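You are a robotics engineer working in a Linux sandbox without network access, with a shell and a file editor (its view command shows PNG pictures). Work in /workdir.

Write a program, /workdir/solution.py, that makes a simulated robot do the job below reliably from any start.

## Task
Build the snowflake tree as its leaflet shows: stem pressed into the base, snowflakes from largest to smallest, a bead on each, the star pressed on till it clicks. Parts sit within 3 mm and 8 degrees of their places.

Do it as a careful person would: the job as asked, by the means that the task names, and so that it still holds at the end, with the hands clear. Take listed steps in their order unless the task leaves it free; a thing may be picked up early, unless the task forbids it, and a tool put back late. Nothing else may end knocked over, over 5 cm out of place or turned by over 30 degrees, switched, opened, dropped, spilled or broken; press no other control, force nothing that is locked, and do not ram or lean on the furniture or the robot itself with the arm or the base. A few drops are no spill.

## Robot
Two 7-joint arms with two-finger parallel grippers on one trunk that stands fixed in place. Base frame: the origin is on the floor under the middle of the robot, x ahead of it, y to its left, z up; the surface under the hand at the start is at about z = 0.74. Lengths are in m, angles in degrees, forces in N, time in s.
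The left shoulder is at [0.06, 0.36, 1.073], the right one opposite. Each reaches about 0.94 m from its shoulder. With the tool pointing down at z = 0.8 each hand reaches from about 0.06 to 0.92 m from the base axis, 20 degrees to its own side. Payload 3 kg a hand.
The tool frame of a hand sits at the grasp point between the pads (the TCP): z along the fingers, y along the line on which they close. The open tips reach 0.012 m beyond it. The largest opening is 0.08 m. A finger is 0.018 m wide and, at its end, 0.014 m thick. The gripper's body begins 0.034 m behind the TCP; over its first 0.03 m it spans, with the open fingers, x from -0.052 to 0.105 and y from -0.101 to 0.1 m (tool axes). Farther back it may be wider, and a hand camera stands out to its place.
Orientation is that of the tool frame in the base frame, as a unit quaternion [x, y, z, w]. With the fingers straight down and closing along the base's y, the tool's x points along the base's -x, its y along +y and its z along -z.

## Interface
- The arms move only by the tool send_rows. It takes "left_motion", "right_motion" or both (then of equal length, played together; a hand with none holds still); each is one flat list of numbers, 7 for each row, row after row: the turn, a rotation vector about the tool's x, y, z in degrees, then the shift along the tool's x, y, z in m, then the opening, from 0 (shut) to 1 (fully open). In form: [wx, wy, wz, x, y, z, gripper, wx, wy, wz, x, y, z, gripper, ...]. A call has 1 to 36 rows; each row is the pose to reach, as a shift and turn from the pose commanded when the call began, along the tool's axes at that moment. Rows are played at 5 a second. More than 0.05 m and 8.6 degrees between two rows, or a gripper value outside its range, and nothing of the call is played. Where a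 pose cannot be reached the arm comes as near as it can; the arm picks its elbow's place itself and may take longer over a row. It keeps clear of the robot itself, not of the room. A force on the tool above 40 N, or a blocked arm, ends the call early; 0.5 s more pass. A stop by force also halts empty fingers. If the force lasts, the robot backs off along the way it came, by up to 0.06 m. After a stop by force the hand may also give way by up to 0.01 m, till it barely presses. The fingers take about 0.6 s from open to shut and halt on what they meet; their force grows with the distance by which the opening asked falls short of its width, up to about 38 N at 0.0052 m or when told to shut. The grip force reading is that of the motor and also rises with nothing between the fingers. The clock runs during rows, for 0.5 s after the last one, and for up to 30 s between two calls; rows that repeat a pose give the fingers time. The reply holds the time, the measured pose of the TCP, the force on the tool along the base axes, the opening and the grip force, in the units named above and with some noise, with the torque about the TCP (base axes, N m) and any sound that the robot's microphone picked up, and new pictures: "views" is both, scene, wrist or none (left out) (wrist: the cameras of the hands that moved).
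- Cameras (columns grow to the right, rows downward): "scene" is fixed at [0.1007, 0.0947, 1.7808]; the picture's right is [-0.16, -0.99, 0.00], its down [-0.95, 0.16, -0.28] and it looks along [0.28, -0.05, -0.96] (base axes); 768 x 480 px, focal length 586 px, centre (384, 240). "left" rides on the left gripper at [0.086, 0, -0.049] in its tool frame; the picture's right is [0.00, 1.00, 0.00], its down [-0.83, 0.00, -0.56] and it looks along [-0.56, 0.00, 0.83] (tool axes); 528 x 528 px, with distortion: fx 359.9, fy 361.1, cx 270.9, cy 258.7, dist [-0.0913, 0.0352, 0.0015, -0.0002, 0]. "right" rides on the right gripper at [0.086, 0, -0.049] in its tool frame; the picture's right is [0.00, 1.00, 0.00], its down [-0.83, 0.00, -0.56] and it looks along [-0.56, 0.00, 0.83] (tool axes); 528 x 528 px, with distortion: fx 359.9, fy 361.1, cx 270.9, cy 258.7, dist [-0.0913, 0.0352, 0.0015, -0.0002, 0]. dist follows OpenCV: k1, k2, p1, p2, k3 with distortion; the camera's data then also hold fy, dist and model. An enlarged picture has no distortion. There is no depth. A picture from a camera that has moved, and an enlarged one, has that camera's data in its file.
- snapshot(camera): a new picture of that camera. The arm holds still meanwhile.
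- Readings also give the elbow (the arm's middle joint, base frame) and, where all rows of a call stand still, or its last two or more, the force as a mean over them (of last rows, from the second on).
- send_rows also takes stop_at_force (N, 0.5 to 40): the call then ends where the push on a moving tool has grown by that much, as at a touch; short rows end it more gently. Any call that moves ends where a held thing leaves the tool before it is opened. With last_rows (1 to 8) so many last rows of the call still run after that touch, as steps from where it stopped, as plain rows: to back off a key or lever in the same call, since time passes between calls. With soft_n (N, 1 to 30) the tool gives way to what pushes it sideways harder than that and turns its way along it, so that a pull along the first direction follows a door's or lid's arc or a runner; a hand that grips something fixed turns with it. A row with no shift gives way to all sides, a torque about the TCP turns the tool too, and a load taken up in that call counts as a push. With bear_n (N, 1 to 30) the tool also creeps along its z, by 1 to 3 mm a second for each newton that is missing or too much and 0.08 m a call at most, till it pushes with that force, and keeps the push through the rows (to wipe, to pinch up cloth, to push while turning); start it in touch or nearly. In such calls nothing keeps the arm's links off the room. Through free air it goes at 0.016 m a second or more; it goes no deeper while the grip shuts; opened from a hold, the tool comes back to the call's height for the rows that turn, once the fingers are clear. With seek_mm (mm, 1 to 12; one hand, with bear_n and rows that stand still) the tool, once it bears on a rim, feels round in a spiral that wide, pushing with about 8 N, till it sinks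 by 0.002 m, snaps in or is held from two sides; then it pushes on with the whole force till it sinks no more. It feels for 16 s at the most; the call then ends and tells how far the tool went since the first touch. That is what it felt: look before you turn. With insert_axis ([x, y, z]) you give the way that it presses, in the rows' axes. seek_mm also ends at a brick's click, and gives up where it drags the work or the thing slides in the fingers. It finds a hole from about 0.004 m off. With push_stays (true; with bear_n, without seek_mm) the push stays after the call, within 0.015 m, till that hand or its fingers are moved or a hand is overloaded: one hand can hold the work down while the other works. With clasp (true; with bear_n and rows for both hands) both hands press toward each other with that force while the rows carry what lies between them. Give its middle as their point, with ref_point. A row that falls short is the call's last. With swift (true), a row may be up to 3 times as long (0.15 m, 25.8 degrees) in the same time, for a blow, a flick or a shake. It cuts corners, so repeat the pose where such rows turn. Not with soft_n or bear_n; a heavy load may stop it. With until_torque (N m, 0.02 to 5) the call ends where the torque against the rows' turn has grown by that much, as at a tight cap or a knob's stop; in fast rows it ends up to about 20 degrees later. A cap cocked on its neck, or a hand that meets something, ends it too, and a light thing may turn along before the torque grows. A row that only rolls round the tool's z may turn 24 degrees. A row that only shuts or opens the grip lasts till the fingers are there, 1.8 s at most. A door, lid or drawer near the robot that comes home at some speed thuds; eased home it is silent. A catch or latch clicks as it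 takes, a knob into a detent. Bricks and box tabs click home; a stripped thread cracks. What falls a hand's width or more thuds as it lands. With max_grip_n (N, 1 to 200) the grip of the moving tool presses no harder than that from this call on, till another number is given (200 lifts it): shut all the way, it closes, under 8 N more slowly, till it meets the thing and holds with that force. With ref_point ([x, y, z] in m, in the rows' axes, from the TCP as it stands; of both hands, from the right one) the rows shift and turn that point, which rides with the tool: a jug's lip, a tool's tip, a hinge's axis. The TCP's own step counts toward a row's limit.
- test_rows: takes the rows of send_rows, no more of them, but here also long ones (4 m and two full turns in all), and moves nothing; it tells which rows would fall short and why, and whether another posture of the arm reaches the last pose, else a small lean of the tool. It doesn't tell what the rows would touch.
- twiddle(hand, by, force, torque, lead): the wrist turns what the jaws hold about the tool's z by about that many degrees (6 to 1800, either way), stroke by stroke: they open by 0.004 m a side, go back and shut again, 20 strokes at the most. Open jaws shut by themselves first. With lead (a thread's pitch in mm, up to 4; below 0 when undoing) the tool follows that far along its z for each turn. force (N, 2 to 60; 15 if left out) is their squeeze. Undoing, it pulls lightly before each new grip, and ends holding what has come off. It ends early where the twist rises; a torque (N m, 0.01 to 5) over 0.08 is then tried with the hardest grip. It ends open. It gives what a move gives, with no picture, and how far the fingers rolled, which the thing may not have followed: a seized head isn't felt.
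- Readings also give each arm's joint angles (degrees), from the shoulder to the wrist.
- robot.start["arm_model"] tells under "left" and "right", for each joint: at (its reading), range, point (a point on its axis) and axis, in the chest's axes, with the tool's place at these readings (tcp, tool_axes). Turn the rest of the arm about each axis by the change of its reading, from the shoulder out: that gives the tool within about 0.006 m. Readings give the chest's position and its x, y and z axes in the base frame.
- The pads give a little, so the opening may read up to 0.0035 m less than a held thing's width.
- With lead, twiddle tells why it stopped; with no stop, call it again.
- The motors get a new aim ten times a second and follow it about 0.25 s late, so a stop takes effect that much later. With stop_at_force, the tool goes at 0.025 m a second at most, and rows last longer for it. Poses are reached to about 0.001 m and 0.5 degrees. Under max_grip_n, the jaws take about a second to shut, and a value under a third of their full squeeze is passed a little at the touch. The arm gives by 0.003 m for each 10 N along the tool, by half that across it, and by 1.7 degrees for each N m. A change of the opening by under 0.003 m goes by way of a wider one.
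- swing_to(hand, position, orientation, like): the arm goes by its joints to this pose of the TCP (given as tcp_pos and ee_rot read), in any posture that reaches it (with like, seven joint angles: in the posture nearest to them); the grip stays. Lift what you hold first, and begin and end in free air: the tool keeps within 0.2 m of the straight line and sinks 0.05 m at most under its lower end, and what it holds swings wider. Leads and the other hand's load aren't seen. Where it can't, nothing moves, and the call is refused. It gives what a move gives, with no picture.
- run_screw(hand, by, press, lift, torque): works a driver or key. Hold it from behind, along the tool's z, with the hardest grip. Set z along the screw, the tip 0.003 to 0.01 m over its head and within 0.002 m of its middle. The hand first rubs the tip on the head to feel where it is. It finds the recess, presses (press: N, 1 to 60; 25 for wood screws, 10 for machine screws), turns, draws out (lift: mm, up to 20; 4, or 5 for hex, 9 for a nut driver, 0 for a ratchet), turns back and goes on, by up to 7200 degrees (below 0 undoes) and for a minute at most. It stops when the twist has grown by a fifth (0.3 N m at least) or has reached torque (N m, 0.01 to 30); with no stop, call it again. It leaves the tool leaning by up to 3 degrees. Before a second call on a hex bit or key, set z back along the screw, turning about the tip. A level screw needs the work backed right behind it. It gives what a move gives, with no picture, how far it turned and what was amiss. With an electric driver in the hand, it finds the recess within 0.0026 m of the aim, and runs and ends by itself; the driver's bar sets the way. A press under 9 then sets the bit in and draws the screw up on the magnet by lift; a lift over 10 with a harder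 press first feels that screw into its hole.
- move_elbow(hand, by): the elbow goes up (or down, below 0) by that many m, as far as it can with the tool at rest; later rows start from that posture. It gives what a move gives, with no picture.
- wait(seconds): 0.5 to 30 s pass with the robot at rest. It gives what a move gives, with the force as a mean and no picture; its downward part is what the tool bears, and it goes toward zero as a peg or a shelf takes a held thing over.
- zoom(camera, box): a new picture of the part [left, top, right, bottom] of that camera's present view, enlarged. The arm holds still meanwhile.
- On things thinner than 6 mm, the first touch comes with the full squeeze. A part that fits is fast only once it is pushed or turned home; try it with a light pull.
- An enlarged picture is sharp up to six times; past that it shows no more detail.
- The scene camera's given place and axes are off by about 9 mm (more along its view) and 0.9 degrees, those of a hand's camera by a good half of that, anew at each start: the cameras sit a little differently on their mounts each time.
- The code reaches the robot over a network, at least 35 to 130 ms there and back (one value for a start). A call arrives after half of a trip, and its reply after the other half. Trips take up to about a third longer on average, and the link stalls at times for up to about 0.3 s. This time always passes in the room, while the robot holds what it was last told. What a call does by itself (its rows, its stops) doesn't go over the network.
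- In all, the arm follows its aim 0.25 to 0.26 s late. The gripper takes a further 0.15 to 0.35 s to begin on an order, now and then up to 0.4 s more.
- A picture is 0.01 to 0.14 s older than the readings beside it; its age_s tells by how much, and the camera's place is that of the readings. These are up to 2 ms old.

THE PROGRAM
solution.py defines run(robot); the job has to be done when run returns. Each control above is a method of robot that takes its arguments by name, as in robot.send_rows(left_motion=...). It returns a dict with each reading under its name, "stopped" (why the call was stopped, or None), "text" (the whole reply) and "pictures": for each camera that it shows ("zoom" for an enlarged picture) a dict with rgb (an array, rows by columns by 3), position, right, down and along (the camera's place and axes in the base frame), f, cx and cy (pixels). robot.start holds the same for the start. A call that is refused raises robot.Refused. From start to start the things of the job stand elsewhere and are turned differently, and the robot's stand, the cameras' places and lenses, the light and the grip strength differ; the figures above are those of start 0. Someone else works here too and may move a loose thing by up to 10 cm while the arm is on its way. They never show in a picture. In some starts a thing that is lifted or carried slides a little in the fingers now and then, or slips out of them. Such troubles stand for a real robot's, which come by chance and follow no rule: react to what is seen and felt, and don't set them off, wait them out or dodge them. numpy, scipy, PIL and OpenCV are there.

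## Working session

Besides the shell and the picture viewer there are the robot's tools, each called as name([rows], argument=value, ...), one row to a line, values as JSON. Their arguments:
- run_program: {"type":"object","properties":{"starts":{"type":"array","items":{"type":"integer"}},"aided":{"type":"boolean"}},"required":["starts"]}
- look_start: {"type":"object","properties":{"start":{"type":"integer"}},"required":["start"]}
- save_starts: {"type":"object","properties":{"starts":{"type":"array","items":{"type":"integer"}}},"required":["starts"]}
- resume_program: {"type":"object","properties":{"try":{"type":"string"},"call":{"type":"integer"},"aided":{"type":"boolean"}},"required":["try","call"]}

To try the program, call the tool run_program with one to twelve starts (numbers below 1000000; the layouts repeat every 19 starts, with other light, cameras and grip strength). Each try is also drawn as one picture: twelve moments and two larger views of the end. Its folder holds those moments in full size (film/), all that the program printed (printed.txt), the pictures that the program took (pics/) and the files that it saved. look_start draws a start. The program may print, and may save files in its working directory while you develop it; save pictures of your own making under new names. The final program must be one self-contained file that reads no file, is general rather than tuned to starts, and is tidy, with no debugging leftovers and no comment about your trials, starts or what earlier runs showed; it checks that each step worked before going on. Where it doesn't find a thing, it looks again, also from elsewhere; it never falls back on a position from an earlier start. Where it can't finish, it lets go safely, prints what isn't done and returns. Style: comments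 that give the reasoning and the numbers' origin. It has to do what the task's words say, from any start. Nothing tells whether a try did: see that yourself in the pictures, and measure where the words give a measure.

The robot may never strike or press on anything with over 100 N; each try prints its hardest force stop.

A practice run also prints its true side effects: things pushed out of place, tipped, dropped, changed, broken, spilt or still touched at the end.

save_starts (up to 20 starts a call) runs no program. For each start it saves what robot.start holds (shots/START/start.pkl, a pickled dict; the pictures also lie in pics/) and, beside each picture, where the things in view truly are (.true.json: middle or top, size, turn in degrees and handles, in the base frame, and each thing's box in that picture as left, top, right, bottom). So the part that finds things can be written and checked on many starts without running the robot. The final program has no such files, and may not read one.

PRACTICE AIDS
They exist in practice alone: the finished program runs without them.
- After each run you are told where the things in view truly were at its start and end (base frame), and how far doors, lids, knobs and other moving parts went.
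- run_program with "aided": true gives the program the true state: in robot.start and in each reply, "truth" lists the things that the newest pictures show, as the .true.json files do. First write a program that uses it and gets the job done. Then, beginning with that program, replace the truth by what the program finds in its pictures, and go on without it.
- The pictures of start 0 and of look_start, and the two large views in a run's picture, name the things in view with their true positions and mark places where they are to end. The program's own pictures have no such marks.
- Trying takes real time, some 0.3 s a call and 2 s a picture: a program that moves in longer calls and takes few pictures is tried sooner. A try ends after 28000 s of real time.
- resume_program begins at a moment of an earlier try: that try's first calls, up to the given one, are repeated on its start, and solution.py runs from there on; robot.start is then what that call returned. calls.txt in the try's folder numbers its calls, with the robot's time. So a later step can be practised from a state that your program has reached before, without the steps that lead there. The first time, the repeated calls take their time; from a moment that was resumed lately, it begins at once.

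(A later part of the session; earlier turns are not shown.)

```bash
cd /workdir; cat dev/head.py dev/p4_world.py dev/p5_arm.py
```

```text
"""Build the snowflake tree as its leaflet shows.

The hand cameras are calibrated on the mat's grid and every part is located by fitting its shape to the
pictures. Grips and paths are chosen against a height map of the table. Each part is looked at again just
before it is gripped, in the hand above the tree, and once it is seated; what fails a check is found
again and done over.

Lengths are in m, angles in degrees and forces in N unless a comment says otherwise.
"""
import collections
import contextlib
import functools
import itertools
import re

import cv2
import numpy as np
from scipy import ndimage
from scipy.spatial.transform import Rotation

# The workplace, as measured in calibrated pictures.
TABLE_GUESS = 0.74  # from the robot's description; the calibration finds the true height
MAT_SIZE = np.array([0.33, 0.72])
MAT_THICKNESS = 0.012
MAT_COLOUR = np.array([0.215, 0.165])  # ln(R/G) and ln(G/B) under white light
GRID_PITCH = 0.0254
LEAFLET_WIDTH, LEAFLET_HEIGHT = 0.42, 0.265  # an A3 sheet that leans back by 30 degrees; nothing here is taller
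CLUTTER_HEIGHT = 0.09  # other things beside the mat, of which the label printer is the tallest


# ------------------------------------------------------------------ the table and what is on it
# Maps have one cell for each 2 mm square of the table in reach; rows run along x and columns along y.

CELL = 0.002
MAP_CORNER = np.array([0.0, -0.8])
MAP_SHAPE = (650, 800)
CELL_PLACES = np.stack(np.indices(MAP_SHAPE), axis=-1) * CELL + MAP_CORNER


def cell_of(points):
    cells = np.round((np.asarray(points)[..., :2] - MAP_CORNER) / CELL).astype(int)
    return tuple(np.moveaxis(np.clip(cells, 0, np.array(MAP_SHAPE) - 1), -1, 0))


def within(point, radius):
    return np.linalg.norm(CELL_PLACES - point[:2], axis=-1) < radius


def widened(heights, by):
    return cv2.dilate(heights, disc(round(by / CELL)))


def in_sight(points, eye, heights):
    """Which of these points are not hidden from the eye by what the map has within 15 cm of them."""
    rays = points[:, None] + unit(eye - points)[:, None] * np.geomspace(0.003, 0.15, 30)[:, None]
    return np.all(heights[cell_of(rays)] < rays[..., 2] + 0.001, axis=1)


def stamp(heights, shape, place, corner=MAP_CORNER):
    """Raise the map to the top of each of the shape's pieces."""
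    for piece in shape.pieces:
        points = apply(place, piece)
        cells = (points[:, :2] - corner) / CELL
        first = np.maximum(cells.min(axis=0).astype(int), 0)
        window = heights[tuple(map(slice, first, np.maximum(cells.max(axis=0).astype(int) + 2, first)))]
        if window.size:
            hull = cv2.convexHull(np.round((cells - first)[:, ::-1] * 16).astype(np.int32))
            mask = cv2.fillConvexPoly(np.zeros(window.shape, np.uint8), hull, 1, shift=4)
            np.maximum(window, mask * points[:, 2].max(), out=window)


WHOLE_MAP = np.s_[0:MAP_SHAPE[0], 0:MAP_SHAPE[1]]


def window_round(area, margin):
    """The part of the map that holds this area and so many cells around it."""
    return tuple(slice(max(cells.min() - margin, 0), cells.max() + margin) for cells in np.nonzero(area))


def from_above(view, colour, height, window=WHOLE_MAP):
    """The view's score for that colour on the level plane at that height, and where it shows that plane."""
    places, frame = CELL_PLACES[window], view.frame
    camera = np.array([[view.focal[0], 0, view.centre[0]], [0, view.focal[1], view.centre[1]], [0, 0, 1]])
    plane = np.column_stack([[0, CELL, 0], [CELL, 0, 0], np.append(places[0, 0], height) - frame[:3, 3]])
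    shown = (view.hidden == 0).astype(np.float32)
    layers = cv2.warpPerspective(cv2.merge([view.score(colour) * shown, shown]), camera @ frame[:3, :3].T @ plane,
                                 places.shape[1::-1], flags=cv2.INTER_LINEAR | cv2.WARP_INVERSE_MAP)
    return np.moveaxis(layers, -1, 0)


def agreement(views, colour, height, window=WHOLE_MAP):
    """Mean score over the views that show a cell: high only where the colour really lies at that height."""
    score, shown = sum(from_above(view, colour, height, window) for view in views)
    return score / np.maximum(shown, 1)


def find_mat(views, height):
    """The mat's middle and turn as a pose, or None if the views do not show all of it."""
    mask = cv2.morphologyEx((agreement(views, "mat", height) > 0.5).astype(np.uint8), cv2.MORPH_OPEN, disc(3))
    points = CELL_PLACES[largest_patch(mask > 0)]
    if len(points) * CELL ** 2 < 0.5 * MAT_SIZE.prod():
        return None
    middle, sides, turn = cv2.minAreaRect(points.astype(np.float32))
    turn = wrapped(turn + (90 if sides[0] > sides[1] else 0), 180)
    return pose(turn_about("z", turn), [*middle, height]) if abs(np.sort(sides) - MAT_SIZE).max() < 0.06 else None


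def find_leaflet(taken, area):
    """The middle of the leaflet's foot as a pose, x to the rear: the best straight edge of its width. Or None."""
    half = round(LEAFLET_WIDTH / 2 / CELL) + 12
    window = window_round(area, half)
    offsets = (np.stack(np.indices((2 * half + 1,) * 2), axis=-1) - half) * CELL
    best, foot = 0.5, None  # a clean edge gives 1
    for turn in np.arange(-35, 35, 0.5):
        behind, along = np.moveaxis(offsets @ turn_about("z", turn)[:2, :2], -1, 0)
        inside = (abs(behind - 0.01) < 0.01) & (abs(along) < LEAFLET_WIDTH / 2)
        around = (abs(behind) < 0.02) & (abs(along) < LEAFLET_WIDTH / 2 + 0.02) & ~inside
        match = cv2.filter2D(taken[window], cv2.CV_32F, inside / inside.sum() - around / around.sum()) * area[window]
        if match.max() > best:
            spot = CELL_PLACES[window].reshape(-1, 2)[np.argmax(match)]
            best, foot = match.max(), pose(turn_about("z", turn), [*spot, 0])
    return foot


def map_ground(views, mat):
    """Heights of the table, the mat and what stands beside it."""
    table = mat[2, 3] - MAT_THICKNESS
    ahead, aside = np.moveaxis((CELL_PLACES - mat[:2, 3]) @ mat[:2, :2], -1, 0)
    off_mat = np.maximum(abs(ahead) - MAT_SIZE[0] / 2, abs(aside) - MAT_SIZE[1] / 2)
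    # A cell that any view shows as bare table has nothing on it. Of the others, the leaflets and the printer
    # are grey or white. Before the mat there is only the table's edge.
    bare = functools.reduce(np.maximum, (from_above(view, "table", table)[0] for view in views)) > 0.5
    taken = ~bare & (agreement(views, "white", table) > 0.3) & (off_mat > 0.003) & (ahead > -MAT_SIZE[0] / 2)
    taken = cv2.morphologyEx(taken.astype(np.uint8), cv2.MORPH_OPEN, disc(2))
    taken = cv2.morphologyEx(taken, cv2.MORPH_CLOSE, disc(4))
    foot = find_leaflet(taken, (ahead > 0) & (off_mat < 0.2) & (abs(aside) < MAT_SIZE[1] / 2))
    # The printer stands beside the mat; what is behind it may be as tall as a leaflet.
    tall = (ahead > MAT_SIZE[0] / 2 + 0.1) | (abs(aside) < MAT_SIZE[1] / 2)
    rise = cv2.morphologyEx(taken, cv2.MORPH_OPEN, disc(7)) * np.where(tall, LEAFLET_HEIGHT, CLUTTER_HEIGHT)
    if foot is not None:  # it is some 6 mm thick, and hides the table behind it and a wedge at each side
        behind, along = np.moveaxis((CELL_PLACES - foot[:2, 3]) @ foot[:2, :2], -1, 0)
        beside = abs(along) - LEAFLET_WIDTH / 2
        rise[(behind > -0.02) & (beside < 0.02 + 2 * behind) & (beside < 0.1)] = 0
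        sheet = (behind > -0.001) & (beside < 0.003)
        rise[sheet] = np.minimum(0.006 + behind[sheet] * np.tan(np.radians(60)), LEAFLET_HEIGHT)
    # The mat is mapped 1 mm small: beads lean on its edge, and a finger may graze that.
    return (table + np.maximum(rise, (off_mat < -0.001) * MAT_THICKNESS)).astype(np.float32)


def rests(shape):
    """The ways a part can lie: its turn, its origin's height over the ground, and heights at which it shows.

    The kit holds flakes on 12 mm posts and the stem in a 16 mm block. A fallen stem may have its shaft or its
    collar on the base, and a fallen star may stand on two points. The last way is the flattest.
    """
    level = np.eye(3)
    return {
        "flake": [(level, 0.014, [0.016], range(0, 60, 10)), (level, 0.002, [0.004], range(0, 60, 10))],
        "bead": [(level, 0.0075, [0.004], [0])],
        "base": [(level, 0.022, [0.022], [0])],
        "stem": [(level, 0.016, [0.06, 0.09, 0.12, 0.15], [0]),
                 (turn_about("y", 75), 0.012, [0.025, 0.04], range(0, 360, 6)),
                 (turn_about("y", 99), 0.034, [0.02], range(0, 360, 6)),
                 (turn_about("y", 93.5), 0.012, [0.007], range(0, 360, 6))],
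        "star": [(level, 0.036, [0.03, 0.045], range(0, 180, 15)),
                 (turn_about("y", 72), 0.021, [0.015, 0.03], range(0, 360, 15)),
                 (turn_about("x", 90), 0.006, [0.008], range(0, 360, 15))],
    }[shape.kind]


def sightings(shape, views, world, area, count, support=0.0):
    """The `count` likeliest placings of a shape in an area of the map, from matching its plan to the colours.

    support: the height over the mat of what it lies on.
    """
    half = round(np.linalg.norm(shape.corners, axis=1).max() / CELL) + 6
    window = window_round(area, half)
    found = []
    for turn, lift, levels, yaws in rests(shape):
        evidence = np.mean([agreement(views, shape.colour, world.mat[2, 3] + support + level, window)
                            for level in levels], axis=0)
        if shape is BEAD:  # the round corners of the other job's red card would pass for beads
            card = cv2.morphologyEx((evidence > 0.5).astype(np.uint8), cv2.MORPH_OPEN, disc(10))
            evidence *= cv2.dilate(card, disc(15)) == 0
        matches = []
        for yaw in yaws:
            plan = np.zeros((2 * half + 1,) * 2, np.float32)
            stamp(plan, shape, pose(turn_about("z", yaw) @ turn, UP * lift), np.full(2, -half * CELL))
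            inside = plan > max(min(levels) - 0.005, 0)
            around = (cv2.dilate(inside.astype(np.uint8), disc(4)) > 0) & ~inside
            matches.append(cv2.filter2D(evidence, -1, inside / inside.sum() - around / around.sum()))
        best = np.max(matches, axis=0) * area[window]
        for row, column in np.argwhere((best > 0.15) & (best == cv2.dilate(best, disc(6)))):
            spot = CELL_PLACES[window][row, column]
            yaw = yaws[np.argmax([match[row, column] for match in matches])]
            found.append((best[row, column],
                          pose(turn_about("z", yaw) @ turn, [*spot, world.level_at(spot) + support + lift])))
    return [place for _, place in sorted(found, key=lambda entry: -entry[0])[:count]]


def find_all(shape, views, world, area, wanted, support=0.0):
    """Up to `wanted` separate placings of the shape that fit the views well, best first."""
    # A bead's plan says nothing about its axis; other parts may be propped up on something.
    turns = tilts(45, 90) if shape is BEAD else tilts(15) if support else ()
    fits, doubt, heights = [], [20, 20, 20, 5, 5, 6], world.blinds()
    for seed in sightings(shape, views, world, area, wanted + 3, support):
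        showing = [view for view in views if view.shows(view.project(seed[:3, 3]))]
        fits.append(fit(alone(shape), seed, showing, doubt, turns, heights=heights))
        if shape is STAR:  # only the socket tells which of its points is the top
            fits[-1] = max((fit(alone(STAR), fits[-1][0] @ pose(turn_about("y", turn)), showing, doubt, heights=heights)
                            for turn in range(0, 360, 72)), key=lambda entry: entry[1])
        if wanted == 1 and fits[-1][1] > PLAIN_FIT:
            break
    places = []
    for place, quality in sorted(fits, key=lambda entry: -entry[1]):
        sunk = apply(place, shape.corners)[:, 2].min() < world.mat[2, 3] - MAT_THICKNESS - 0.005
        if (quality > GOOD_FIT and area[cell_of(place[:3, 3])] and not sunk
                and all(difference(place, other)[0] > 0.015 for other in places)):
            places.append(world.rested(shape, shape.upright(place)))
    return places[:wanted]


class Part:
    """A loose part and where it was last seen."""

    def __init__(self, name, shape, place):
        self.name, self.shape, self.place = name, shape, place


class World:
    """What is known of the table: the ground, the loose parts and the tree so far."""

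    def __init__(self):
        self.mat = None
        self.ground = np.full(MAP_SHAPE, TABLE_GUESS + LEAFLET_HEIGHT, np.float32)  # till it is mapped
        self.fixtures = np.zeros(MAP_SHAPE, np.float32)  # the posts and blocks that hold the parts
        self.loose = []
        self.tree = None  # the top of the base's hole, turned as the mat is
        self.sway = np.zeros(3)  # how far the stem's tip is off the upright: it has a degree of play in the base
        self.built = []  # shapes on the tree, each with its seat in the tree's frame

    @property
    def swayed_tree(self):
        return pose(turn_between(UP, unit(UP * STEM.top + self.sway)) @ self.tree[:3, :3], self.tree[:3, 3])

    def on_mat(self, points, margin=0.0):
        local = (np.asarray(points)[..., :2] - self.mat[:2, 3]) @ self.mat[:2, :2]
        return np.all(abs(local) < MAT_SIZE / 2 + margin, axis=-1)

    def level_at(self, point):
        return self.mat[2, 3] - (0.0 if self.on_mat(point) else MAT_THICKNESS)

    def room_on_mat(self, heights):
        """For each cell, how far the bare mat extends round it on that map."""
        return ndimage.distance_transform_edt(abs(heights - self.mat[2, 3]) < 0.001) * CELL

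    def forget(self, part):
        self.loose = [other for other in self.loose if other is not part]

    def rested(self, shape, place):
        """The placing made exact where it is within the fit's error of lying flat on its support."""
        doubt = {"bead": 11, "stem": 2}.get(shape.kind, 4)
        for turn, lift, _, _ in rests(shape):
            up = place[:3, :3] @ turn.T @ UP
            height = self.level_at(place[:3, 3]) + lift
            if angle_between(up, UP) < doubt and abs(place[2, 3] - height) < 0.003:
                return pose(turn_between(up, UP) @ place[:3, :3], [*place[:2, 3], height])
        return place

    def grounded(self, shape, place, eye):
        """One view tells distance poorly. Move the part along the line of sight onto the ground, if that is near."""
        lowest = min(apply(place, shape.corners), key=lambda corner: corner[2])
        rise, sight = self.level_at(lowest) - lowest[2], place[:3, 3] - eye
        return shifted(place, sight * rise / sight[2]) if abs(rise) < 0.005 else place

    def note_fixture(self, part):
        """A part that stands clear of the ground stands on something that will stay there."""
        sizes = {"flake": (0.011, 0.020), "stem": (0.026, 0.016), "star": (0.004, 0.014)}  # radius and height
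        if part.shape.kind in sizes and part.place[2, 3] > self.mat[2, 3] + 0.012:
            radius, top = sizes[part.shape.kind]
            self.fixtures[within(part.place[:3, 3], radius)] = self.mat[2, 3] + top

    def heights(self, without=None, built=None):
< truncated lines 284-354 >
...piece with eight corners."""
    cube = corners.reshape(2, 2, 2, 3)
    counts = [int(np.linalg.norm(np.diff(cube, axis=axis), axis=-1).max() / spacing) + 2 for axis in range(3)]
    shares = np.array(list(itertools.product(*(np.linspace(0, 1, count) for count in counts))))
    shares = shares[np.any((shares == 0) | (shares == 1), axis=1)]
    return np.einsum("ni,nj,nk,ijkc->nc", *(np.column_stack([1 - share, share]) for share in shares.T), cube)


def tube(low, high, radius):
    """Points on a tube along z, close enough together that the stem cannot pass between them."""
    return np.vstack([ring(radius, height, int(radius * 750)) for height in np.arange(low, high, 0.008)])


@functools.lru_cache(maxsize=None)
def finger_skin(gap_mm):
    return np.vstack([skin(piece, 0.003) for piece in finger_pieces(gap_mm / 1000)])


def wrist_frame(hand, forearm, hinge):
    """The wrist's frame for these directions: y along its hinge, toward the arm's left, and z up the forearm."""
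    tool = hand[:3, 2]
    place = hand[:3, 3] - WRIST_HEIGHT * tool - WRIST_OFFSET * unit(cross(tool, hinge))
    return pose(np.column_stack([cross(forearm, hinge), hinge, -forearm]), place)


def heading_of(hand):
    """Where the hand's camera would point if the hand were stood upright."""
    return bearing(turn_between(hand[:3, 2], -UP) @ hand[:3, 0])


class Arm:
    """One arm: its readings, its camera, a rough model of its posture, and its moves."""

    def __init__(self, robot, side, readings, sounds):
        self.robot, self.side, self.readings, self.sounds = robot, side, readings, sounds
        self.sign = 1 if side == "left" else -1
        self.lens = Lens()
        self.opening = self.gap
        self.load = None
        self.leant = False
        self.mount = np.linalg.inv(self.hand) @ View(robot.start["pictures"][side], self.lens).given
        model = self.model = robot.start["arm_model"][side]
        self.chest = pose(np.array(readings["chest axes"]).T, readings["chest position"])
        self.shoulder = apply(self.chest, model["point"][1])
        # The hand's turn against the wrist's offset with the last joint in the middle of its range.
        offset = np.subtract(model["point"][6], model["point"][5]) @ np.array(model["tool_axes"]).T
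        sense = np.sign(np.dot(model["axis"][6], model["tool_axes"][2]))
        self.middle_roll = -bearing(offset) + sense * (np.mean(model["range"][6]) - model["at"][6])
        # The wrist has a handle that points along that offset in the same middle position.
        handle = apply(pose(turn_about("z", -self.middle_roll)), box((30, 92), (-24, 24), (-150, -108)))
        self.body = np.vstack([skin(piece, 0.006) for piece in HAND_BOXES + [handle]]
                              + [tube(-0.25, -0.108, 0.046)])
        # The forearm ends in a drum round the hinge that stands out 13 cm toward the other arm. With the fingers
        # at the table, that hangs lower than the stem's tip.
        drum = np.vstack([tube(-0.06, 0.14, radius) for radius in (0.058, 0.03)]) @ turn_about("x", -90).T
        bridge = skin(box((-45, 45), (30, 132), (0, 200)), 0.007)
        self.forearm = np.vstack([drum, bridge, tube(0.0, 0.26, 0.058)]) * [1, -self.sign, 1]

    @property
    def hand(self):
        return pose(Rotation.from_quat(self.readings[self.side + "_ee_rot"]).as_matrix(),
                    self.readings[self.side + "_tcp_pos"])

    @property
    def gap(self):
        return self.readings[self.side + "_finger_gap"]

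    def eye_at(self, hand):
        return apply(hand, self.mount[:3, 3])

    def posture(self, hand):
        """The arm with its elbow up: the wrist's frame, the stretch, the roll from mid range and the wrist's bend."""
        tool = hand[:3, 2]
        above = hand[:3, 3] - WRIST_HEIGHT * tool
        offset = unit((above - self.shoulder) * [1, 1, 0])
        level = cross(UP, offset)
        for _ in range(3):
            wrist = above - WRIST_OFFSET * offset
            stretch = np.linalg.norm(wrist - self.shoulder)
            cosine = (stretch ** 2 + FOREARM ** 2 - UPPER_ARM ** 2) / (2 * stretch * FOREARM)
            # The forearm's axis dips 12 degrees under the line from elbow to wrist.
            slope = np.arcsin((wrist - self.shoulder)[2] / stretch) - np.arccos(np.clip(cosine, -1, 1)) - np.radians(12)
            forearm = unit((wrist - self.shoulder) * [1, 1, 0]) * np.cos(slope) + UP * np.sin(slope)
            # The wrist's hinge lies across forearm and tool; where these are nearly in line it stays level.
            hinge = cross(forearm, tool)
            hinge = unit(hinge * np.sign(unit(hinge) @ level + 0.3) + 0.1 * level)
            offset = unit(cross(tool, hinge))
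        roll = wrapped(-bearing(offset @ hand[:3, :3]) - self.middle_roll)
        bend = np.degrees(np.arctan2(forearm @ offset, forearm @ tool))
        return wrist_frame(hand, forearm, hinge), stretch, roll, bend

    def strain(self, hand):
        """0 for an easy pose, some units near a limit of the arm, infinite beyond it.

        The arm is straight at 0.72, rolls 164 degrees each way and bends back by 33 at the wrist.
        """
        _, stretch, roll, bend = self.posture(hand)
        if not (0.2 < stretch < 0.713 and abs(roll) < 152 and bend > -22):
            return np.inf
        return 4 * (ramp(stretch, 0.66, 0.713) + ramp(abs(roll), 110, 152) + ramp(bend, 20, -22))

    def rise_needed(self, hand, heights, gap, load=(), swings=(-6, 6)):
        """How far the hand has to go up (or may go down) for it, the forearm and these tool points to clear the map.

        swings: how far round the tool's axis the wrist may be from where it is with the elbow right up.
        """
        wrist = np.linalg.inv(hand) @ self.posture(hand)[0]
        forearms = [apply(hand @ pose(turn_about("z", swing)) @ wrist, self.forearm) for swing in swings]
        points = np.vstack([apply(hand, np.vstack([self.body, finger_skin(round(gap * 1000)), *load])), *forearms])
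        return float(np.max(heights[cell_of(points)] - points[:, 2]))

    def forearm_clears(self, hand, heights):
        """Whether the forearm, turned as the joints now read, clears the map once the hand is lowered to that pose."""
        turn, axes = self.chest[:3, :3], np.array(self.model["axis"])
        changes = np.subtract(self.readings[self.side + "_joint angles"], self.model["at"])
        for axis, change in zip(axes[:5], changes):
            turn = turn @ turn_by(axis * np.radians(change))
        points = apply(wrist_frame(hand, -self.sign * turn @ axes[4], turn @ axes[5]), self.forearm)
        return np.all(widened(heights, 0.004)[cell_of(points)] < points[:, 2])

    def glide(self, start, end, step, angle=6):
        """Poses after `start` up to `end`, so far apart at most, turning the way that the last joint allows."""
        headings = np.array([heading_of(start), heading_of(end)])
        sweep = bearing(end[:3, 3] - self.shoulder) - bearing(start[:3, 3] - self.shoulder)
        expected = sweep - (self.posture(end)[2] - self.posture(start)[2])
        swing = expected + wrapped(headings[1] - headings[0] - expected)
        first, last = (turn_about("z", -heading) @ hand[:3, :3] for heading, hand in zip(headings, (start, end)))
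        tilt = Rotation.from_matrix(last @ first.T).as_rotvec()
        shift = end[:3, 3] - start[:3, 3]
        count = int(max(np.linalg.norm(shift) / step, (abs(swing) + np.degrees(np.linalg.norm(tilt))) / angle)) + 1
        return [pose(turn_about("z", headings[0] + swing * share) @ turn_by(tilt * share) @ first,
                     start[:3, 3] + shift * share) for share in np.arange(1, count + 1) / count]

    def rows(self, poses):
        """Rows from the measured pose. The robot adds them to its commanded pose, which works off the arm's sag."""
        steps = np.linalg.inv(self.hand) @ np.array(poses)
        turns = Rotation.from_matrix(steps[:, :3, :3]).as_rotvec(degrees=True)
        for before, turn in zip(turns, turns[1:]):
            if np.linalg.norm(turn - before) > 180:  # past half a turn the vector has to grow on, not flip round
                turn -= 360 * unit(turn)
        rows = np.column_stack([turns, steps[:, :3, 3], np.full(len(steps), min(self.opening / FULL_OPENING, 1.0))])
        return {self.side + "_motion": rows.ravel().tolist()}

    def reaches(self, *poses):
        """The robot's own verdict on going through these poses."""
        path = [self.hand]
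        for end in poses:
            path += self.glide(path[-1], end, 1.0, 60)
        return "fall short" not in self.robot.test_rows(**self.rows(path[1:]))["text"]

    def send(self, poses, **options):
        """Play the poses. Returns why the arm stopped short, or None; raises Mishap if the load is lost."""
        for first in range(0, len(poses), 20):  # 20 rows stay under half a turn from where their call began
            shift, turn = difference(self.hand, poses[first])
            if shift > 0.049 or turn > 8.5:
                return "it fell behind"
            reply = self.robot.send_rows(**self.rows(poses[first:first + 20]), **options)
            self.readings.update(reply)
            self.sounds += re.findall("snap|click|pop", " ".join(re.findall("heard:.*", reply["text"])))
            self.leant = "leant on" in reply["text"]
            if self.load and (reply["stopped"] or self.gap < self.load.gap - 0.002):
                self.readings.update(self.robot.wait(seconds=1))  # empty fingers take a second to shut
                self.load.gap = self.gap
                if self.gap < 0.002:
                    self.load = None
                    raise Mishap("it slipped out of the fingers")
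            if reply["stopped"]:
                return reply["stopped"]
        return None

    def line(self, end, step=0.02, **options):
        """A straight move in rows of this length. The last row is repeated for the arm to come to rest."""
        return self.send(self.glide(self.hand, end, step) + [end], **options)

    def feel_to(self, end, step):
        """A straight move that ends at a touch; one that is not felt again at a second go was only noise."""
        return self.line(end, step, stop_at_force=TOUCH) and self.line(end, step, stop_at_force=TOUCH)

    def settle(self, end, near=0.001):
        """Go there and work off what the joints' friction leaves, which is up to 2 mm."""
        for _ in range(3):
            if np.any(np.array(difference(self.hand, end)) > (near, 0.7)):
                self.line(end)

    def raise_elbow(self, unless_within):
        """The elbow creeps sideways from move to move, and the posture model holds only while it is up."""
        sideways = unit(cross(UP, self.posture(self.hand)[0][:3, 3] - self.shoulder))
        if abs(sideways @ (self.readings[self.side + "_elbow"] - self.shoulder)) > unless_within:
            self.readings.update(self.robot.move_elbow(hand=self.side, by=0.3))

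    @property
    def wound_up(self):
        """Under an upright upper arm the first and third joints wind up against each other."""
        return abs(self.readings[self.side + "_joint angles"][0]) > 70

    def unwind(self):
        """Swing back to the posture of the start. That takes much free air round the hand."""
        with contextlib.suppress(self.robot.Refused):
            self.readings.update(self.robot.swing_to(
                hand=self.side, position=self.readings[self.side + "_tcp_pos"],
                orientation=self.readings[self.side + "_ee_rot"], like=self.robot.start[self.side + "_joint angles"]))

    def travel(self, end, heights, then_down=0.0):
        """Go to a pose as low as 25 mm of room under and around arm and load allow, and straight down at the end.

        then_down: how much lower the hand is to go afterwards.
        """
        self.raise_elbow(0.05)
        path = [self.hand] + self.glide(self.hand, end, 0.015, 3.5)
        room = widened(heights, 0.025)
        load = [apply(self.load.placing, self.load.shape.corners)] if self.load else []
        # On the way, the creeping elbow swings the wrist round by up to 45 degrees.
        levels = [hand[2, 3] + max(0.0, self.rise_needed(hand, room, self.gap, load, (-45, 0, 45)) + 0.025)
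                  for hand in path]
        # One hill without dips, begun a step early and ended a step late.
        levels = np.minimum(np.maximum.accumulate(levels), np.maximum.accumulate(levels[::-1])[::-1])
        levels = ndimage.maximum_filter1d(levels, 3)
        over = [shifted(hand, UP * (level - hand[2, 3])) for hand, level in zip(path, levels)]
        across = [hand for before, after in zip(over, over[1:]) for hand in self.glide(before, after, 0.02)]
        # The arm cuts corners unless their pose is repeated.
        stopped = self.send(self.glide(path[0], over[0], 0.03) + [over[0]] + across[1::2] + [over[-1]] * 2)
        lowest = shifted(end, -UP * then_down)
        if not stopped and not self.forearm_clears(lowest, heights):
            self.raise_elbow(0.0)
            stopped = None if self.forearm_clears(lowest, heights) else "its forearm has no room"
        if not stopped and over[-1][2, 3] > end[2, 3]:
            stopped = self.line(end, 0.025)
        if stopped or difference(self.hand, end)[0] > 0.012:
            raise Mishap(f"the {self.side} hand did not get to where it was sent ({stopped})")

    def set_fingers(self, opening, force=None):
        self.opening, self.load = opening, None
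        self.send([self.hand] * 2, **({"max_grip_n": force} if force else {}))

    def look(self, points=None):
        """A picture of the whole view, or enlarged as far as still shows these points."""
        picture = self.robot.start["pictures"][self.side]
        size = len(picture["rgb"])
        half = size / 2
        if points is not None:
            local = apply(np.linalg.inv(self.hand @ self.mount @ self.lens.seat), points)
            pixels = local[:, :2] / np.maximum(local[:, 2:], 0.005) * picture["f"] + [picture["cx"], picture["cy"]]
            low, high = np.clip([pixels.min(axis=0), pixels.max(axis=0)], 0, size)
            half = max((high - low).max() / 2 + 20, size / 8)
        if half < 0.4 * size:
            middle = np.clip((low + high) / 2, half, size - half)
            reply = self.robot.zoom(camera=self.side, box=np.round([*(middle - half), *(middle + half)]).tolist())
        else:
            reply = self.robot.snapshot(camera=self.side)
        self.readings.update(reply)
        view = View(reply["pictures"]["zoom" if half < 0.4 * size else self.side], self.lens)
        self.hide_in(view)
        return view

    def hide_in(self, view, pieces=()):
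        """Mark the fingers, and these pieces of the hand, as hiding what lies behind them in the view."""
        margin = round(self.lens.doubt * view.pixels_per_metre(self.hand[:3, 3])) + 2
        hide(finger_pieces(self.gap) + list(pieces), self.hand, [view], margin)
```

```bash
cd /workdir; sed -n 248,280p dev/p4_world.py; sed -n 1,45p dev/p5_arm.py; cat dev/p6_plan.py dev/debug.py
```

```text
        sizes = {"flake": (0.011, 0.020), "stem": (0.026, 0.016), "star": (0.004, 0.014)}  # radius and height
        if part.shape.kind in sizes and part.place[2, 3] > self.mat[2, 3] + 0.012:
            radius, top = sizes[part.shape.kind]
            self.fixtures[within(part.place[:3, 3], radius)] = self.mat[2, 3] + top

    def heights(self, without=None, built=None):
        """The height map, less one loose part, with the tree as built so far or as given."""
        heights = np.maximum(self.ground, self.fixtures)
        for part in self.loose:
            if part is not without:
                stamp(heights, part.shape, part.place)
        for shape, seat in self.built if built is None else built:
            stamp(heights, shape, self.swayed_tree @ seat)
        return heights

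    def lying_on(self, part):
        """The other loose parts that lie over some of this one."""
        corners, covers = apply(part.place, part.shape.corners), []
        for other in self.loose:
            if other.place[2, 3] > part.place[2, 3] + 0.001 and apart(other.place[:3, 3], part.place[:3, 3]) < 0.12:
                tops = np.zeros(MAP_SHAPE, np.float32)
                stamp(tops, other.shape, other.place)
                if np.any(tops[cell_of(corners)] > corners[:, 2]):
                    covers.append(other)
        return covers

    def blinds(self, part=None):
        """What may hide that part from a camera: the height map without it, widened by the map's error."""
        return widened(self.heights(part), CELL)


# ------------------------------------------------------------------ the arms
# The hand's measures are in mm in the tool frame, from the robot's description and from side views.

PAD_MIDDLE = 0.003  # beyond the TCP
FULL_OPENING = 0.08
TOUCH = 3  # N; the force readings scatter by 1 N
UPPER_ARM, FOREARM, WRIST_OFFSET, WRIST_HEIGHT = 0.327, 0.393, 0.088, 0.207  # from start["arm_model"]
HAND_BOXES = [
    box((-21, 21), (-103, 103), (-75, -34)),  # palm
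    box((-32, 32), (-105, 105), (-108, -75)),  # back of the hand
    box((-53, -21), (-18, 18), (-86, -44)),  # box on the side away from the camera
    apply(pose(turn_about("y", -34), [0.086, 0, -0.049]), box((-12, 12), (-13, 13), (-26, -2))),  # camera
    apply(pose(turn_about("y", -21), [0.026, 0, -0.089]), box((0, 62), (-5, 5), (-10, 0))),  # its rod
]


class Mishap(Exception):
    """A step did not work; it can be done over after a new look."""


class GiveUp(Exception):
    """The job cannot go on."""


class Load:
    """A part in the fingers, with its placing in the tool frame, its width, and where the hand took it."""

    def __init__(self, part, placing, gap, taken_at):
        self.name, self.shape, self.placing, self.gap, self.taken_at = part.name, part.shape, placing, gap, taken_at

    @property
    def held_point(self):
        """The point of the part's axis that is nearest to the middle of the pads, in the tool frame."""
        return apply(self.placing, apply(np.linalg.inv(self.placing), UP * PAD_MIDDLE) * UP)


def finger_pieces(gap):
    """Pad, slanting link and root of both fingers, as convex pieces with eight corners."""
    link = np.array([(x, y, z) for x in (-10, 10) for pair in (((16, -24), (7, -5)), ((26, -24), (14, -5)))
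                     for y, z in pair]) / 1000
    one = [box((-9, 9), (0, 14), (-5.5, 12)), link, box((-10.5, 10.5), (11, 26), (-34, -22))]
    return [(piece + [0, gap / 2, 0]) * [1, side, 1] for piece in one for side in (1, -1)]


def skin(corners, spacing):
# ------------------------------------------------------------------ choosing grips

SLACK = 0.010  # the fingers open this much wider than the part
TIP_ROOM = 0.003  # kept between the hand and what is under it: the errors of the map and of the arm
QUIET_FALL = 0.075  # a part may slide this far down the stem without a thud

Plan = collections.namedtuple("Plan", "cost part arm hand width end fall")


def flake_grips(shape, place):
    """The pads meet the outer corners of two neighbouring diamonds and stay outside the branches.

    These end at 0.42 of the radius. With the hub on the camera's side, it is clear of the palm and in plain
    view. The other way round serves for a flake that is low on the stem, or lies in a tight spot.
    """
    ways = (180, 0, 0), (180, 15, 3), (180, 30, 10), (0, 0, 15), (0, -15, 18), (0, -30, 20)  # heading, lean and cost
    for notch, (way, lean, cost) in itertools.product(range(30, 360, 60), ways):
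        pads = place @ pose(hand_turn(notch + way, lean), towards(notch) * (0.5 * shape.radius + 0.009) + UP * 0.003)
        yield pads, pads[:3, 3], 1.08 * shape.radius, cost


def star_grips(place):
    """By its faces, or less firmly by two of its points, from any direction round the line between the pads."""
    # The turn about its face's normal, the heading, the height over its middle, the width and a cost.
    holds = (0, 0, 0.0, 0.012, 0), (0, 90, 0.008, 0.0495, 5), (144, 90, 0.008, 0.0495, 10), (216, 90, 0.008, 0.0495, 10)
    for (turn, heading, along, width, cost), way, lean in itertools.product(holds, (0, 180), range(-180, 180, 10)):
        middle = place @ pose(turn_about("y", turn)) @ pose(hand_turn(heading + way, lean), UP * along)
        for aside in (0, -3, 3):
            yield (middle @ pose(place=[aside / 1000, 0, 0]), middle[:3, 3], width,
                   cost + angle_between(middle[:3, 2], -UP) / 12 + aside ** 2 / 6)


def round_grips(shape, place):
    """Grips on a bead or the stem, with the line between the pads level."""
    axis = place[:3, 2]
    # Where along its axis it is held, and a cost.
    if shape is BEAD:
        holds = [(0.0, 0)]
    elif axis[2] > 0.97:  # the tip stays 16 mm short of the palm, but a full tree leaves only its last 13 mm free
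        holds = [(0.149, 0), (0.163, 15)]
    else:  # a lying stem is clear of the mat nearer its collar
        holds = [(0.09, 0), (0.065, 1), (0.115, 2), (0.04, 3), (0.14, 4)]
    width = 0.021 if shape is BEAD else 0.007
    headings = [bearing(axis), bearing(axis) + 180, *(range(0, 360, 15) if shape is BEAD or axis[2] > 0.97 else ())]
    # Off the pads' middle, the fingers fit beside the mat's edge or the leaflet's foot.
    leans, asides = (0, 8, -8, 12, -12, 17, -17, 30, -30, 40), (0, -3, 3, -5, 5)
    for (along, cost), heading, lean, aside in itertools.product(holds, headings, leans, asides):
        held = apply(place, UP * along)
        # The pads should close across the axis. A bead is round up to 45 degrees off that; beyond, it turns
        # till its flat ends meet the pads, which is good only for setting it aside.
        askew = abs(towards(heading + 90) @ axis)
        cost += 12 * askew + 20 * ramp(askew, 0.55, 0.7) + abs(lean) / 12 + aside ** 2 / 6
        yield pose(hand_turn(heading, lean), held + towards(heading) * aside / 1000), held, width, cost


def grips(shape, place):
    """Ways to hold the part, handiest first: the pose of the pads' middle, the point held, its width, and a cost."""
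    ways = star_grips(place) if shape is STAR else (flake_grips if shape.kind == "flake" else round_grips)(shape, place)
    return sorted(ways, key=lambda way: way[3])


class Room:
    """A height map with the margin that a hand needs at rest (2 mm), and with those that it would like to have."""

    def __init__(self, heights):
        self.tight = widened(heights, 0.002)
        self.easy = [widened(heights, margin) for margin in (0.004, 0.012)]


class Target:
    """Where a part is to go, the map of what it meets there, and how far from there it may be let go.

    tips: by how much it may be tipped when it is let go, to keep the hand nearer to upright.
    """

    def __init__(self, seat, heights, most_fall, tips=(0,)):
        self.seat, self.room, self.most_fall, self.tips = seat, Room(heights), most_fall, tips

    def best_hand(self, arm, shape, placing, width, coming_from, cost_per_degree=0.017):
        """The cheapest hand pose that seats a part so held: (cost, pose, how far above it the hand has to stop)."""
        options = []
        for flip, spin in itertools.product((0, 180) if shape.flips else (0,), range(0, 360, shape.step or 15)):
            exact = self.seat[:3, :3] @ turn_about("z", spin) @ turn_about("x", flip) @ placing[:3, :3].T
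            lean = angle_between(exact[:, 2], -UP)
            for tip in {min(tip, lean) for tip in self.tips}:
                if lean - tip < 96:
                    turn = turn_by(unit(cross(exact[:, 2], -UP)) * np.radians(tip)) @ exact
                    hand = pose(turn, self.seat[:3, 3] - turn @ placing[:3, 3])
                    strain = max(arm.strain(hand), arm.strain(shifted(hand, UP * (self.most_fall + 0.035))))
                    options.append((strain + (lean - tip) / 12 + (tip / 15) ** 2
                                    + cost_per_degree * difference(hand, coming_from)[1], hand))
        load = [apply(placing, shape.corners)] if any(self.tips) else []  # tipped, it reaches below its seat
        best = np.inf, None, None
        for cost, hand in sorted(options, key=lambda option: option[0]):
            if cost >= best[0]:
                break
            fall = max(0.0, arm.rise_needed(hand, self.room.tight, width + SLACK, load) + TIP_ROOM)
            # A falling flake may turn by some degrees.
            cost += (100 if shape.step else 20) * fall + 12 * ramp(fall, QUIET_FALL, QUIET_FALL + 0.015)
            if fall <= self.most_fall and cost < best[0]:
                best = cost, hand, fall
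        return best


def plans(arms, part, heights, target, failed=()):
    """Ways to pick the part up and bring it to the target, cheapest first.

    The cost adds up the arm's strain, the hand's lean, its nearness to other things, how much of the part these
    hide from the camera, the part's fall, and how many of the failed plans had much the same grip.
    """
    room = Room(heights)
    found, least = [], {}
    for (pads, held, width, cost), arm in itertools.product(grips(part.shape, part.place), arms):
        bound = found[0].cost if len(found) >= 4 else np.inf
        if cost > bound:
            break
        hand = pads @ pose(place=-UP * PAD_MIDDLE)
        cost += arm.strain(hand) + 15 * max(0.0, -arm.sign * hand[1, 3])  # each hand is best on its own side
        cost += 5 * sum(np.all(np.less(difference(old.hand, hand), (0.015, 25))) for old in failed if old.arm is arm)
        if hand[2, 2] > -0.7 or cost >= bound:
            continue
        rise = max(0.0, arm.rise_needed(hand, room.tight, width + SLACK) + TIP_ROOM)
        hand = shifted(hand, UP * rise)
        across, _, along = (held - hand[:3, 3]) @ hand[:3, :3]
        if abs(across) > 0.006 or along > 0.0115:  # the part would be at the pads' very edge
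            continue
        cost += 200 * rise + 8 * ramp(along, 0.0085, 0.0115)
        cost += sum(4 * ramp(arm.rise_needed(hand, easy, width + SLACK), 0, 0.01) for easy in room.easy)
        cost += 6 * np.mean(~in_sight(apply(part.place, part.shape.corners[::7]), arm.eye_at(hand), room.tight))
        placing = np.linalg.inv(hand) @ part.place
        key = arm, *np.round(placing[:3, 2:].ravel(), 3)  # grips that differ by a turn about the part's axis end alike
        if cost + least.get(key, 0.0) < bound:
            more, end, fall = target.best_hand(arm, part.shape, placing, width, hand)
            least[key] = min(least.get(key, np.inf), more)
            if end is not None:
                found.append(Plan(cost + more, part, arm, hand, width, end, fall))
                found.sort(key=lambda plan: plan.cost)
    return found




# ======================= DEBUG HARNESS (not in the final file)
import time as _time, traceback as _tb, pickle as _pk
np.set_printoptions(precision=4, suppress=True, linewidth=170)
_log = open('log.txt', 'w'); _S = {'n': 0, 'calls': 0, 'truth': [], 't': 0, 'pics': 0, 'quiet': False}
def _say(*a): print('[%d %.0fs]' % (_S['calls'], _S['t']), *a, file=_log, flush=True)
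_vinit = View.__init__
def _keep(self, picture, lens):
    _vinit(self, picture, lens); rgb = np.ascontiguousarray(picture['rgb'])
    if 'dist' in picture: rgb = cv2.undistort(rgb, np.array([[self.focal[0],0,self.centre[0]],[0,self.focal[1],self.centre[1]],[0,0,1]]), np.asarray(picture['dist'],float))
    self.rgb = rgb; self.call = _S['calls']
View.__init__ = _keep
def _draw(view, items, text):
    im = view.rgb[..., ::-1].copy(); im[view.hidden > 0] = im[view.hidden > 0]*.7+np.array([70,0,0])
    for shape, place in items:
        for P, _, _ in contours(shape, place, view):
            for p in view.project(apply(place, P)) if len(P) else []:
                if abs(p).max() < 3000: cv2.circle(im, (int(p[0]*16), int(p[1]*16)), 14, (255,255,0), -1, cv2.LINE_AA, 4)
    cv2.putText(im, text, (3, 520), 0, .6, (0,255,255), 2); return im
def _truth(shape, place):
    c = place[:3,3] + place[:3,2]*{'stem': .0775, 'star': -.005}.get(shape.kind, 0)
    T = [t for t in _S['truth'] if shape.kind in t['name'] and (shape.kind != 'flake' or abs(max(t['size'])-2*shape.radius) < .004)]
    if not T: return ''
    t = min(T, key=lambda t: np.linalg.norm(t['centre']-c))
    return 'ERR %s yaw %.1f truetilt %s' % (((c-t['centre'])*1e3).round(1), wrapped(bearing(place[:3,0])-t['yaw'], shape.step or 1e-9), t['tilt'])
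_fit = fit
def fit(group, guess, views, doubt, turns=(), pivot=None, reach=0.005, heights=None):
    place, q = _fit(group, guess, views, doubt, turns, pivot, reach, heights)
    if not _S['quiet']:
        import sys; f = sys._getframe(1); who = f.f_code.co_name
        if who == 'refit': who = f.f_back.f_code.co_name
        _S['n'] += 1
        _say('  fit%03d' % _S['n'], who, group[0][0].kind, 'q %.2f' % q, 'd', ((place[:3,3]-guess[:3,3])*1e3).round(1), '%.1f deg' % difference(place, guess)[1], 'tilt %.1f' % angle_between(place[:3,2], UP), _truth(group[0][0], place))
        if views and (_S['truth'] or q < .6):
            _pk.dump(dict(who=who, kind=group[0][0].kind, radius=group[0][0].radius, guess=guess, place=place, doubt=doubt, pivot=pivot, reach=reach, truth=_S['truth'],
                views=[dict(jpg=cv2.imencode('.png', v.rgb)[1], frame=v.frame, focal=v.focal, centre=v.centre, cast=v.lens.cast, hidden=np.packbits(v.hidden)) for v in views]), open('d%03d.pkl' % _S['n'], 'wb'))
        for i, v in enumerate(views[:2]):
            cv2.imwrite('f%03d%s.jpg' % (_S['n'], 'b'*i), _draw(v, [(s, place@seat) for s, seat in group], '%s c%d q%.2f' % (who, v.call, q)), [1, 85])
    return place, q
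_find_all = find_all
def find_all(shape, views, world, area, wanted, support=0.0):
    _S['quiet'] = True; r = _find_all(shape, views, world, area, wanted, support); _S['quiet'] = False
    for p in r: _say('  found', shape.kind, p[:3,3], 'tilt %.0f' % angle_between(p[:3,2], UP), _truth(shape, p))
    if len(r) < wanted: _say('  MISSING', shape.kind, wanted-len(r), support)
    return r
_calibrate = calibrate
def calibrate(views, lens):
    r = _calibrate(views, lens); _say('calib', len(views), np.array(r), views[0].lens.seat[:3,3]*1e3, views[0].lens.cast); return r
def _wrap(name, show=lambda a, r: ''):
    f = getattr(Builder, name)
    def g(self, *a, **k):
        if name not in ('choose', 'bring', 'check_seat'): _say(name, [n for n,_,_ in self.steps_left[:1]])
        t = _time.process_time()
        try: r = f(self, *a, **k)
        except Mishap as e: _say('MISHAP in', name, e); raise
        s = show(a, r)
        if s: _say(' ', name, s, 'cpu %.1f' % (_time.process_time()-t))
        return r
    setattr(Builder, name, g)
def _hs(h): return '%s head %.0f tilt %.0f' % (h[:3,3].round(3), heading_of(h), angle_between(h[:3,2], -UP))
_wrap('choose', lambda a, r: 'NONE' if r is None else '%s %s %s cost %.1f fall %.3f' % (r.part.name, r.arm.side, _hs(r.hand), r.cost, r.fall))
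_wrap('bring', lambda a, r: '%s fall %.3f' % (_hs(r[0]), r[1]))
for _n in ('pick', 'thread', 'press_home', 'set_aside', 'look_round', 'put_down', 'straighten', 'turn_flake', 'find_tree_again', 'move_tree', 'sweep'): _wrap(_n)
_wrap('check_seat', lambda a, r: str(r))
_it = Builder.inspect_tree
def _itree(self, views):
    r = _it(self, views); _say('  tree', r, self.world.tree[:2,3], 'sway', (self.world.sway[:2]*1e3).round(1)); return r
Builder.inspect_tree = _itree
_travel = Arm.travel
def _tr(self, end, heights, then_down=0.0):
    try: _travel(self, end, heights, then_down)
    finally: _say('  travel', self.side, _hs(end), 'J', np.round(self.readings[self.side+'_joint angles']).astype(int), 'model roll %.0f bend %.0f' % self.posture(self.hand)[2:])
Arm.travel = _tr
_survey = Builder.survey
def _sv(self):
    _survey(self); H = self.world.heights()
    cv2.imwrite('heights.png', cv2.applyColorMap((np.sqrt(np.clip((H-.735)/.3,0,1))*255).astype(np.uint8), cv2.COLORMAP_TURBO)[::-1,::-1][:550])
Builder.survey = _sv
class _Spy:
    def __init__(s, robot): s.robot, s.start, s.Refused = robot, robot.start, robot.Refused; _S['truth'] = robot.start.get('truth', [])
    def __getattr__(s, name):
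        def call(**k):
            r = getattr(s.robot, name)(**k); _S['calls'] += 1; _S['t'] = r.get('time', _S['t'])
            if r.get('pictures') and 'truth' in r: _S['truth'] = r['truth'] + [t for t in _S['truth'] if 'bead' in t['name'] and all(apart(t['centre'], u['centre']) > .002 for u in r['truth']) or t['name'] not in [u['name'] for u in r['truth']]]
            extra = [l for l in r['text'].split('\n') if l.strip() and not l.startswith(('left_', 'right_', 'chest', 'time', 'truth', 'every row', 'left joints allow', 'right joints allow'))]
            if name in ('move_elbow', 'swing_to'): _say('   ', name)
            if name == 'send_rows' and (r['stopped'] or extra) or name == 'test_rows' and extra:
                side = 'left' if 'left_motion' in k else 'right'
                _say('   ', name, side, {a: b for a, b in k.items() if 'motion' not in a}, r.get(side+'_tcp_pos'), r.get(side+'_wrist_force'), r.get(side+'_finger_gap'), r['stopped'], ' | '.join(extra)[:170])
            return r
        return call
_run = run
def run(robot):
    try: _run(_Spy(robot))
    except Exception: _say(_tb.format_exc()); print(_tb.format_exc()[-400:])
    _say('end cpu %.0f' % _time.process_time())
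_if = Builder.inspect_finished
def _ifin(self):
    _if(self); _say('  FINISHED turns', np.round([askew(*e) for e in self.world.built if e[0].step], 1), 'sway', (self.world.sway[:2]*1e3).round(1))
Builder.inspect_finished = _ifin
_ch = Builder.choose
def _choose(self, parts, target):
    r = _ch(self, parts, target)
    if r is None:
        w = self.world; ix = lambda s: (FLAKES + [BEAD, BASE, STEM, STAR]).index(s)
        _pk.dump(dict(mat=w.mat, ground=w.ground, fixtures=w.fixtures, tree=w.tree, sway=w.sway, loose=[(p.name, ix(p.shape), p.place) for p in w.loose],
                      built=[(ix(s), seat) for s, seat in w.built], parts=[(p.name, ix(p.shape), p.place) for p in parts], seat=target.seat), open('none%d.pkl' % _S['calls'], 'wb'))
    return r
Builder.choose = _choose
```

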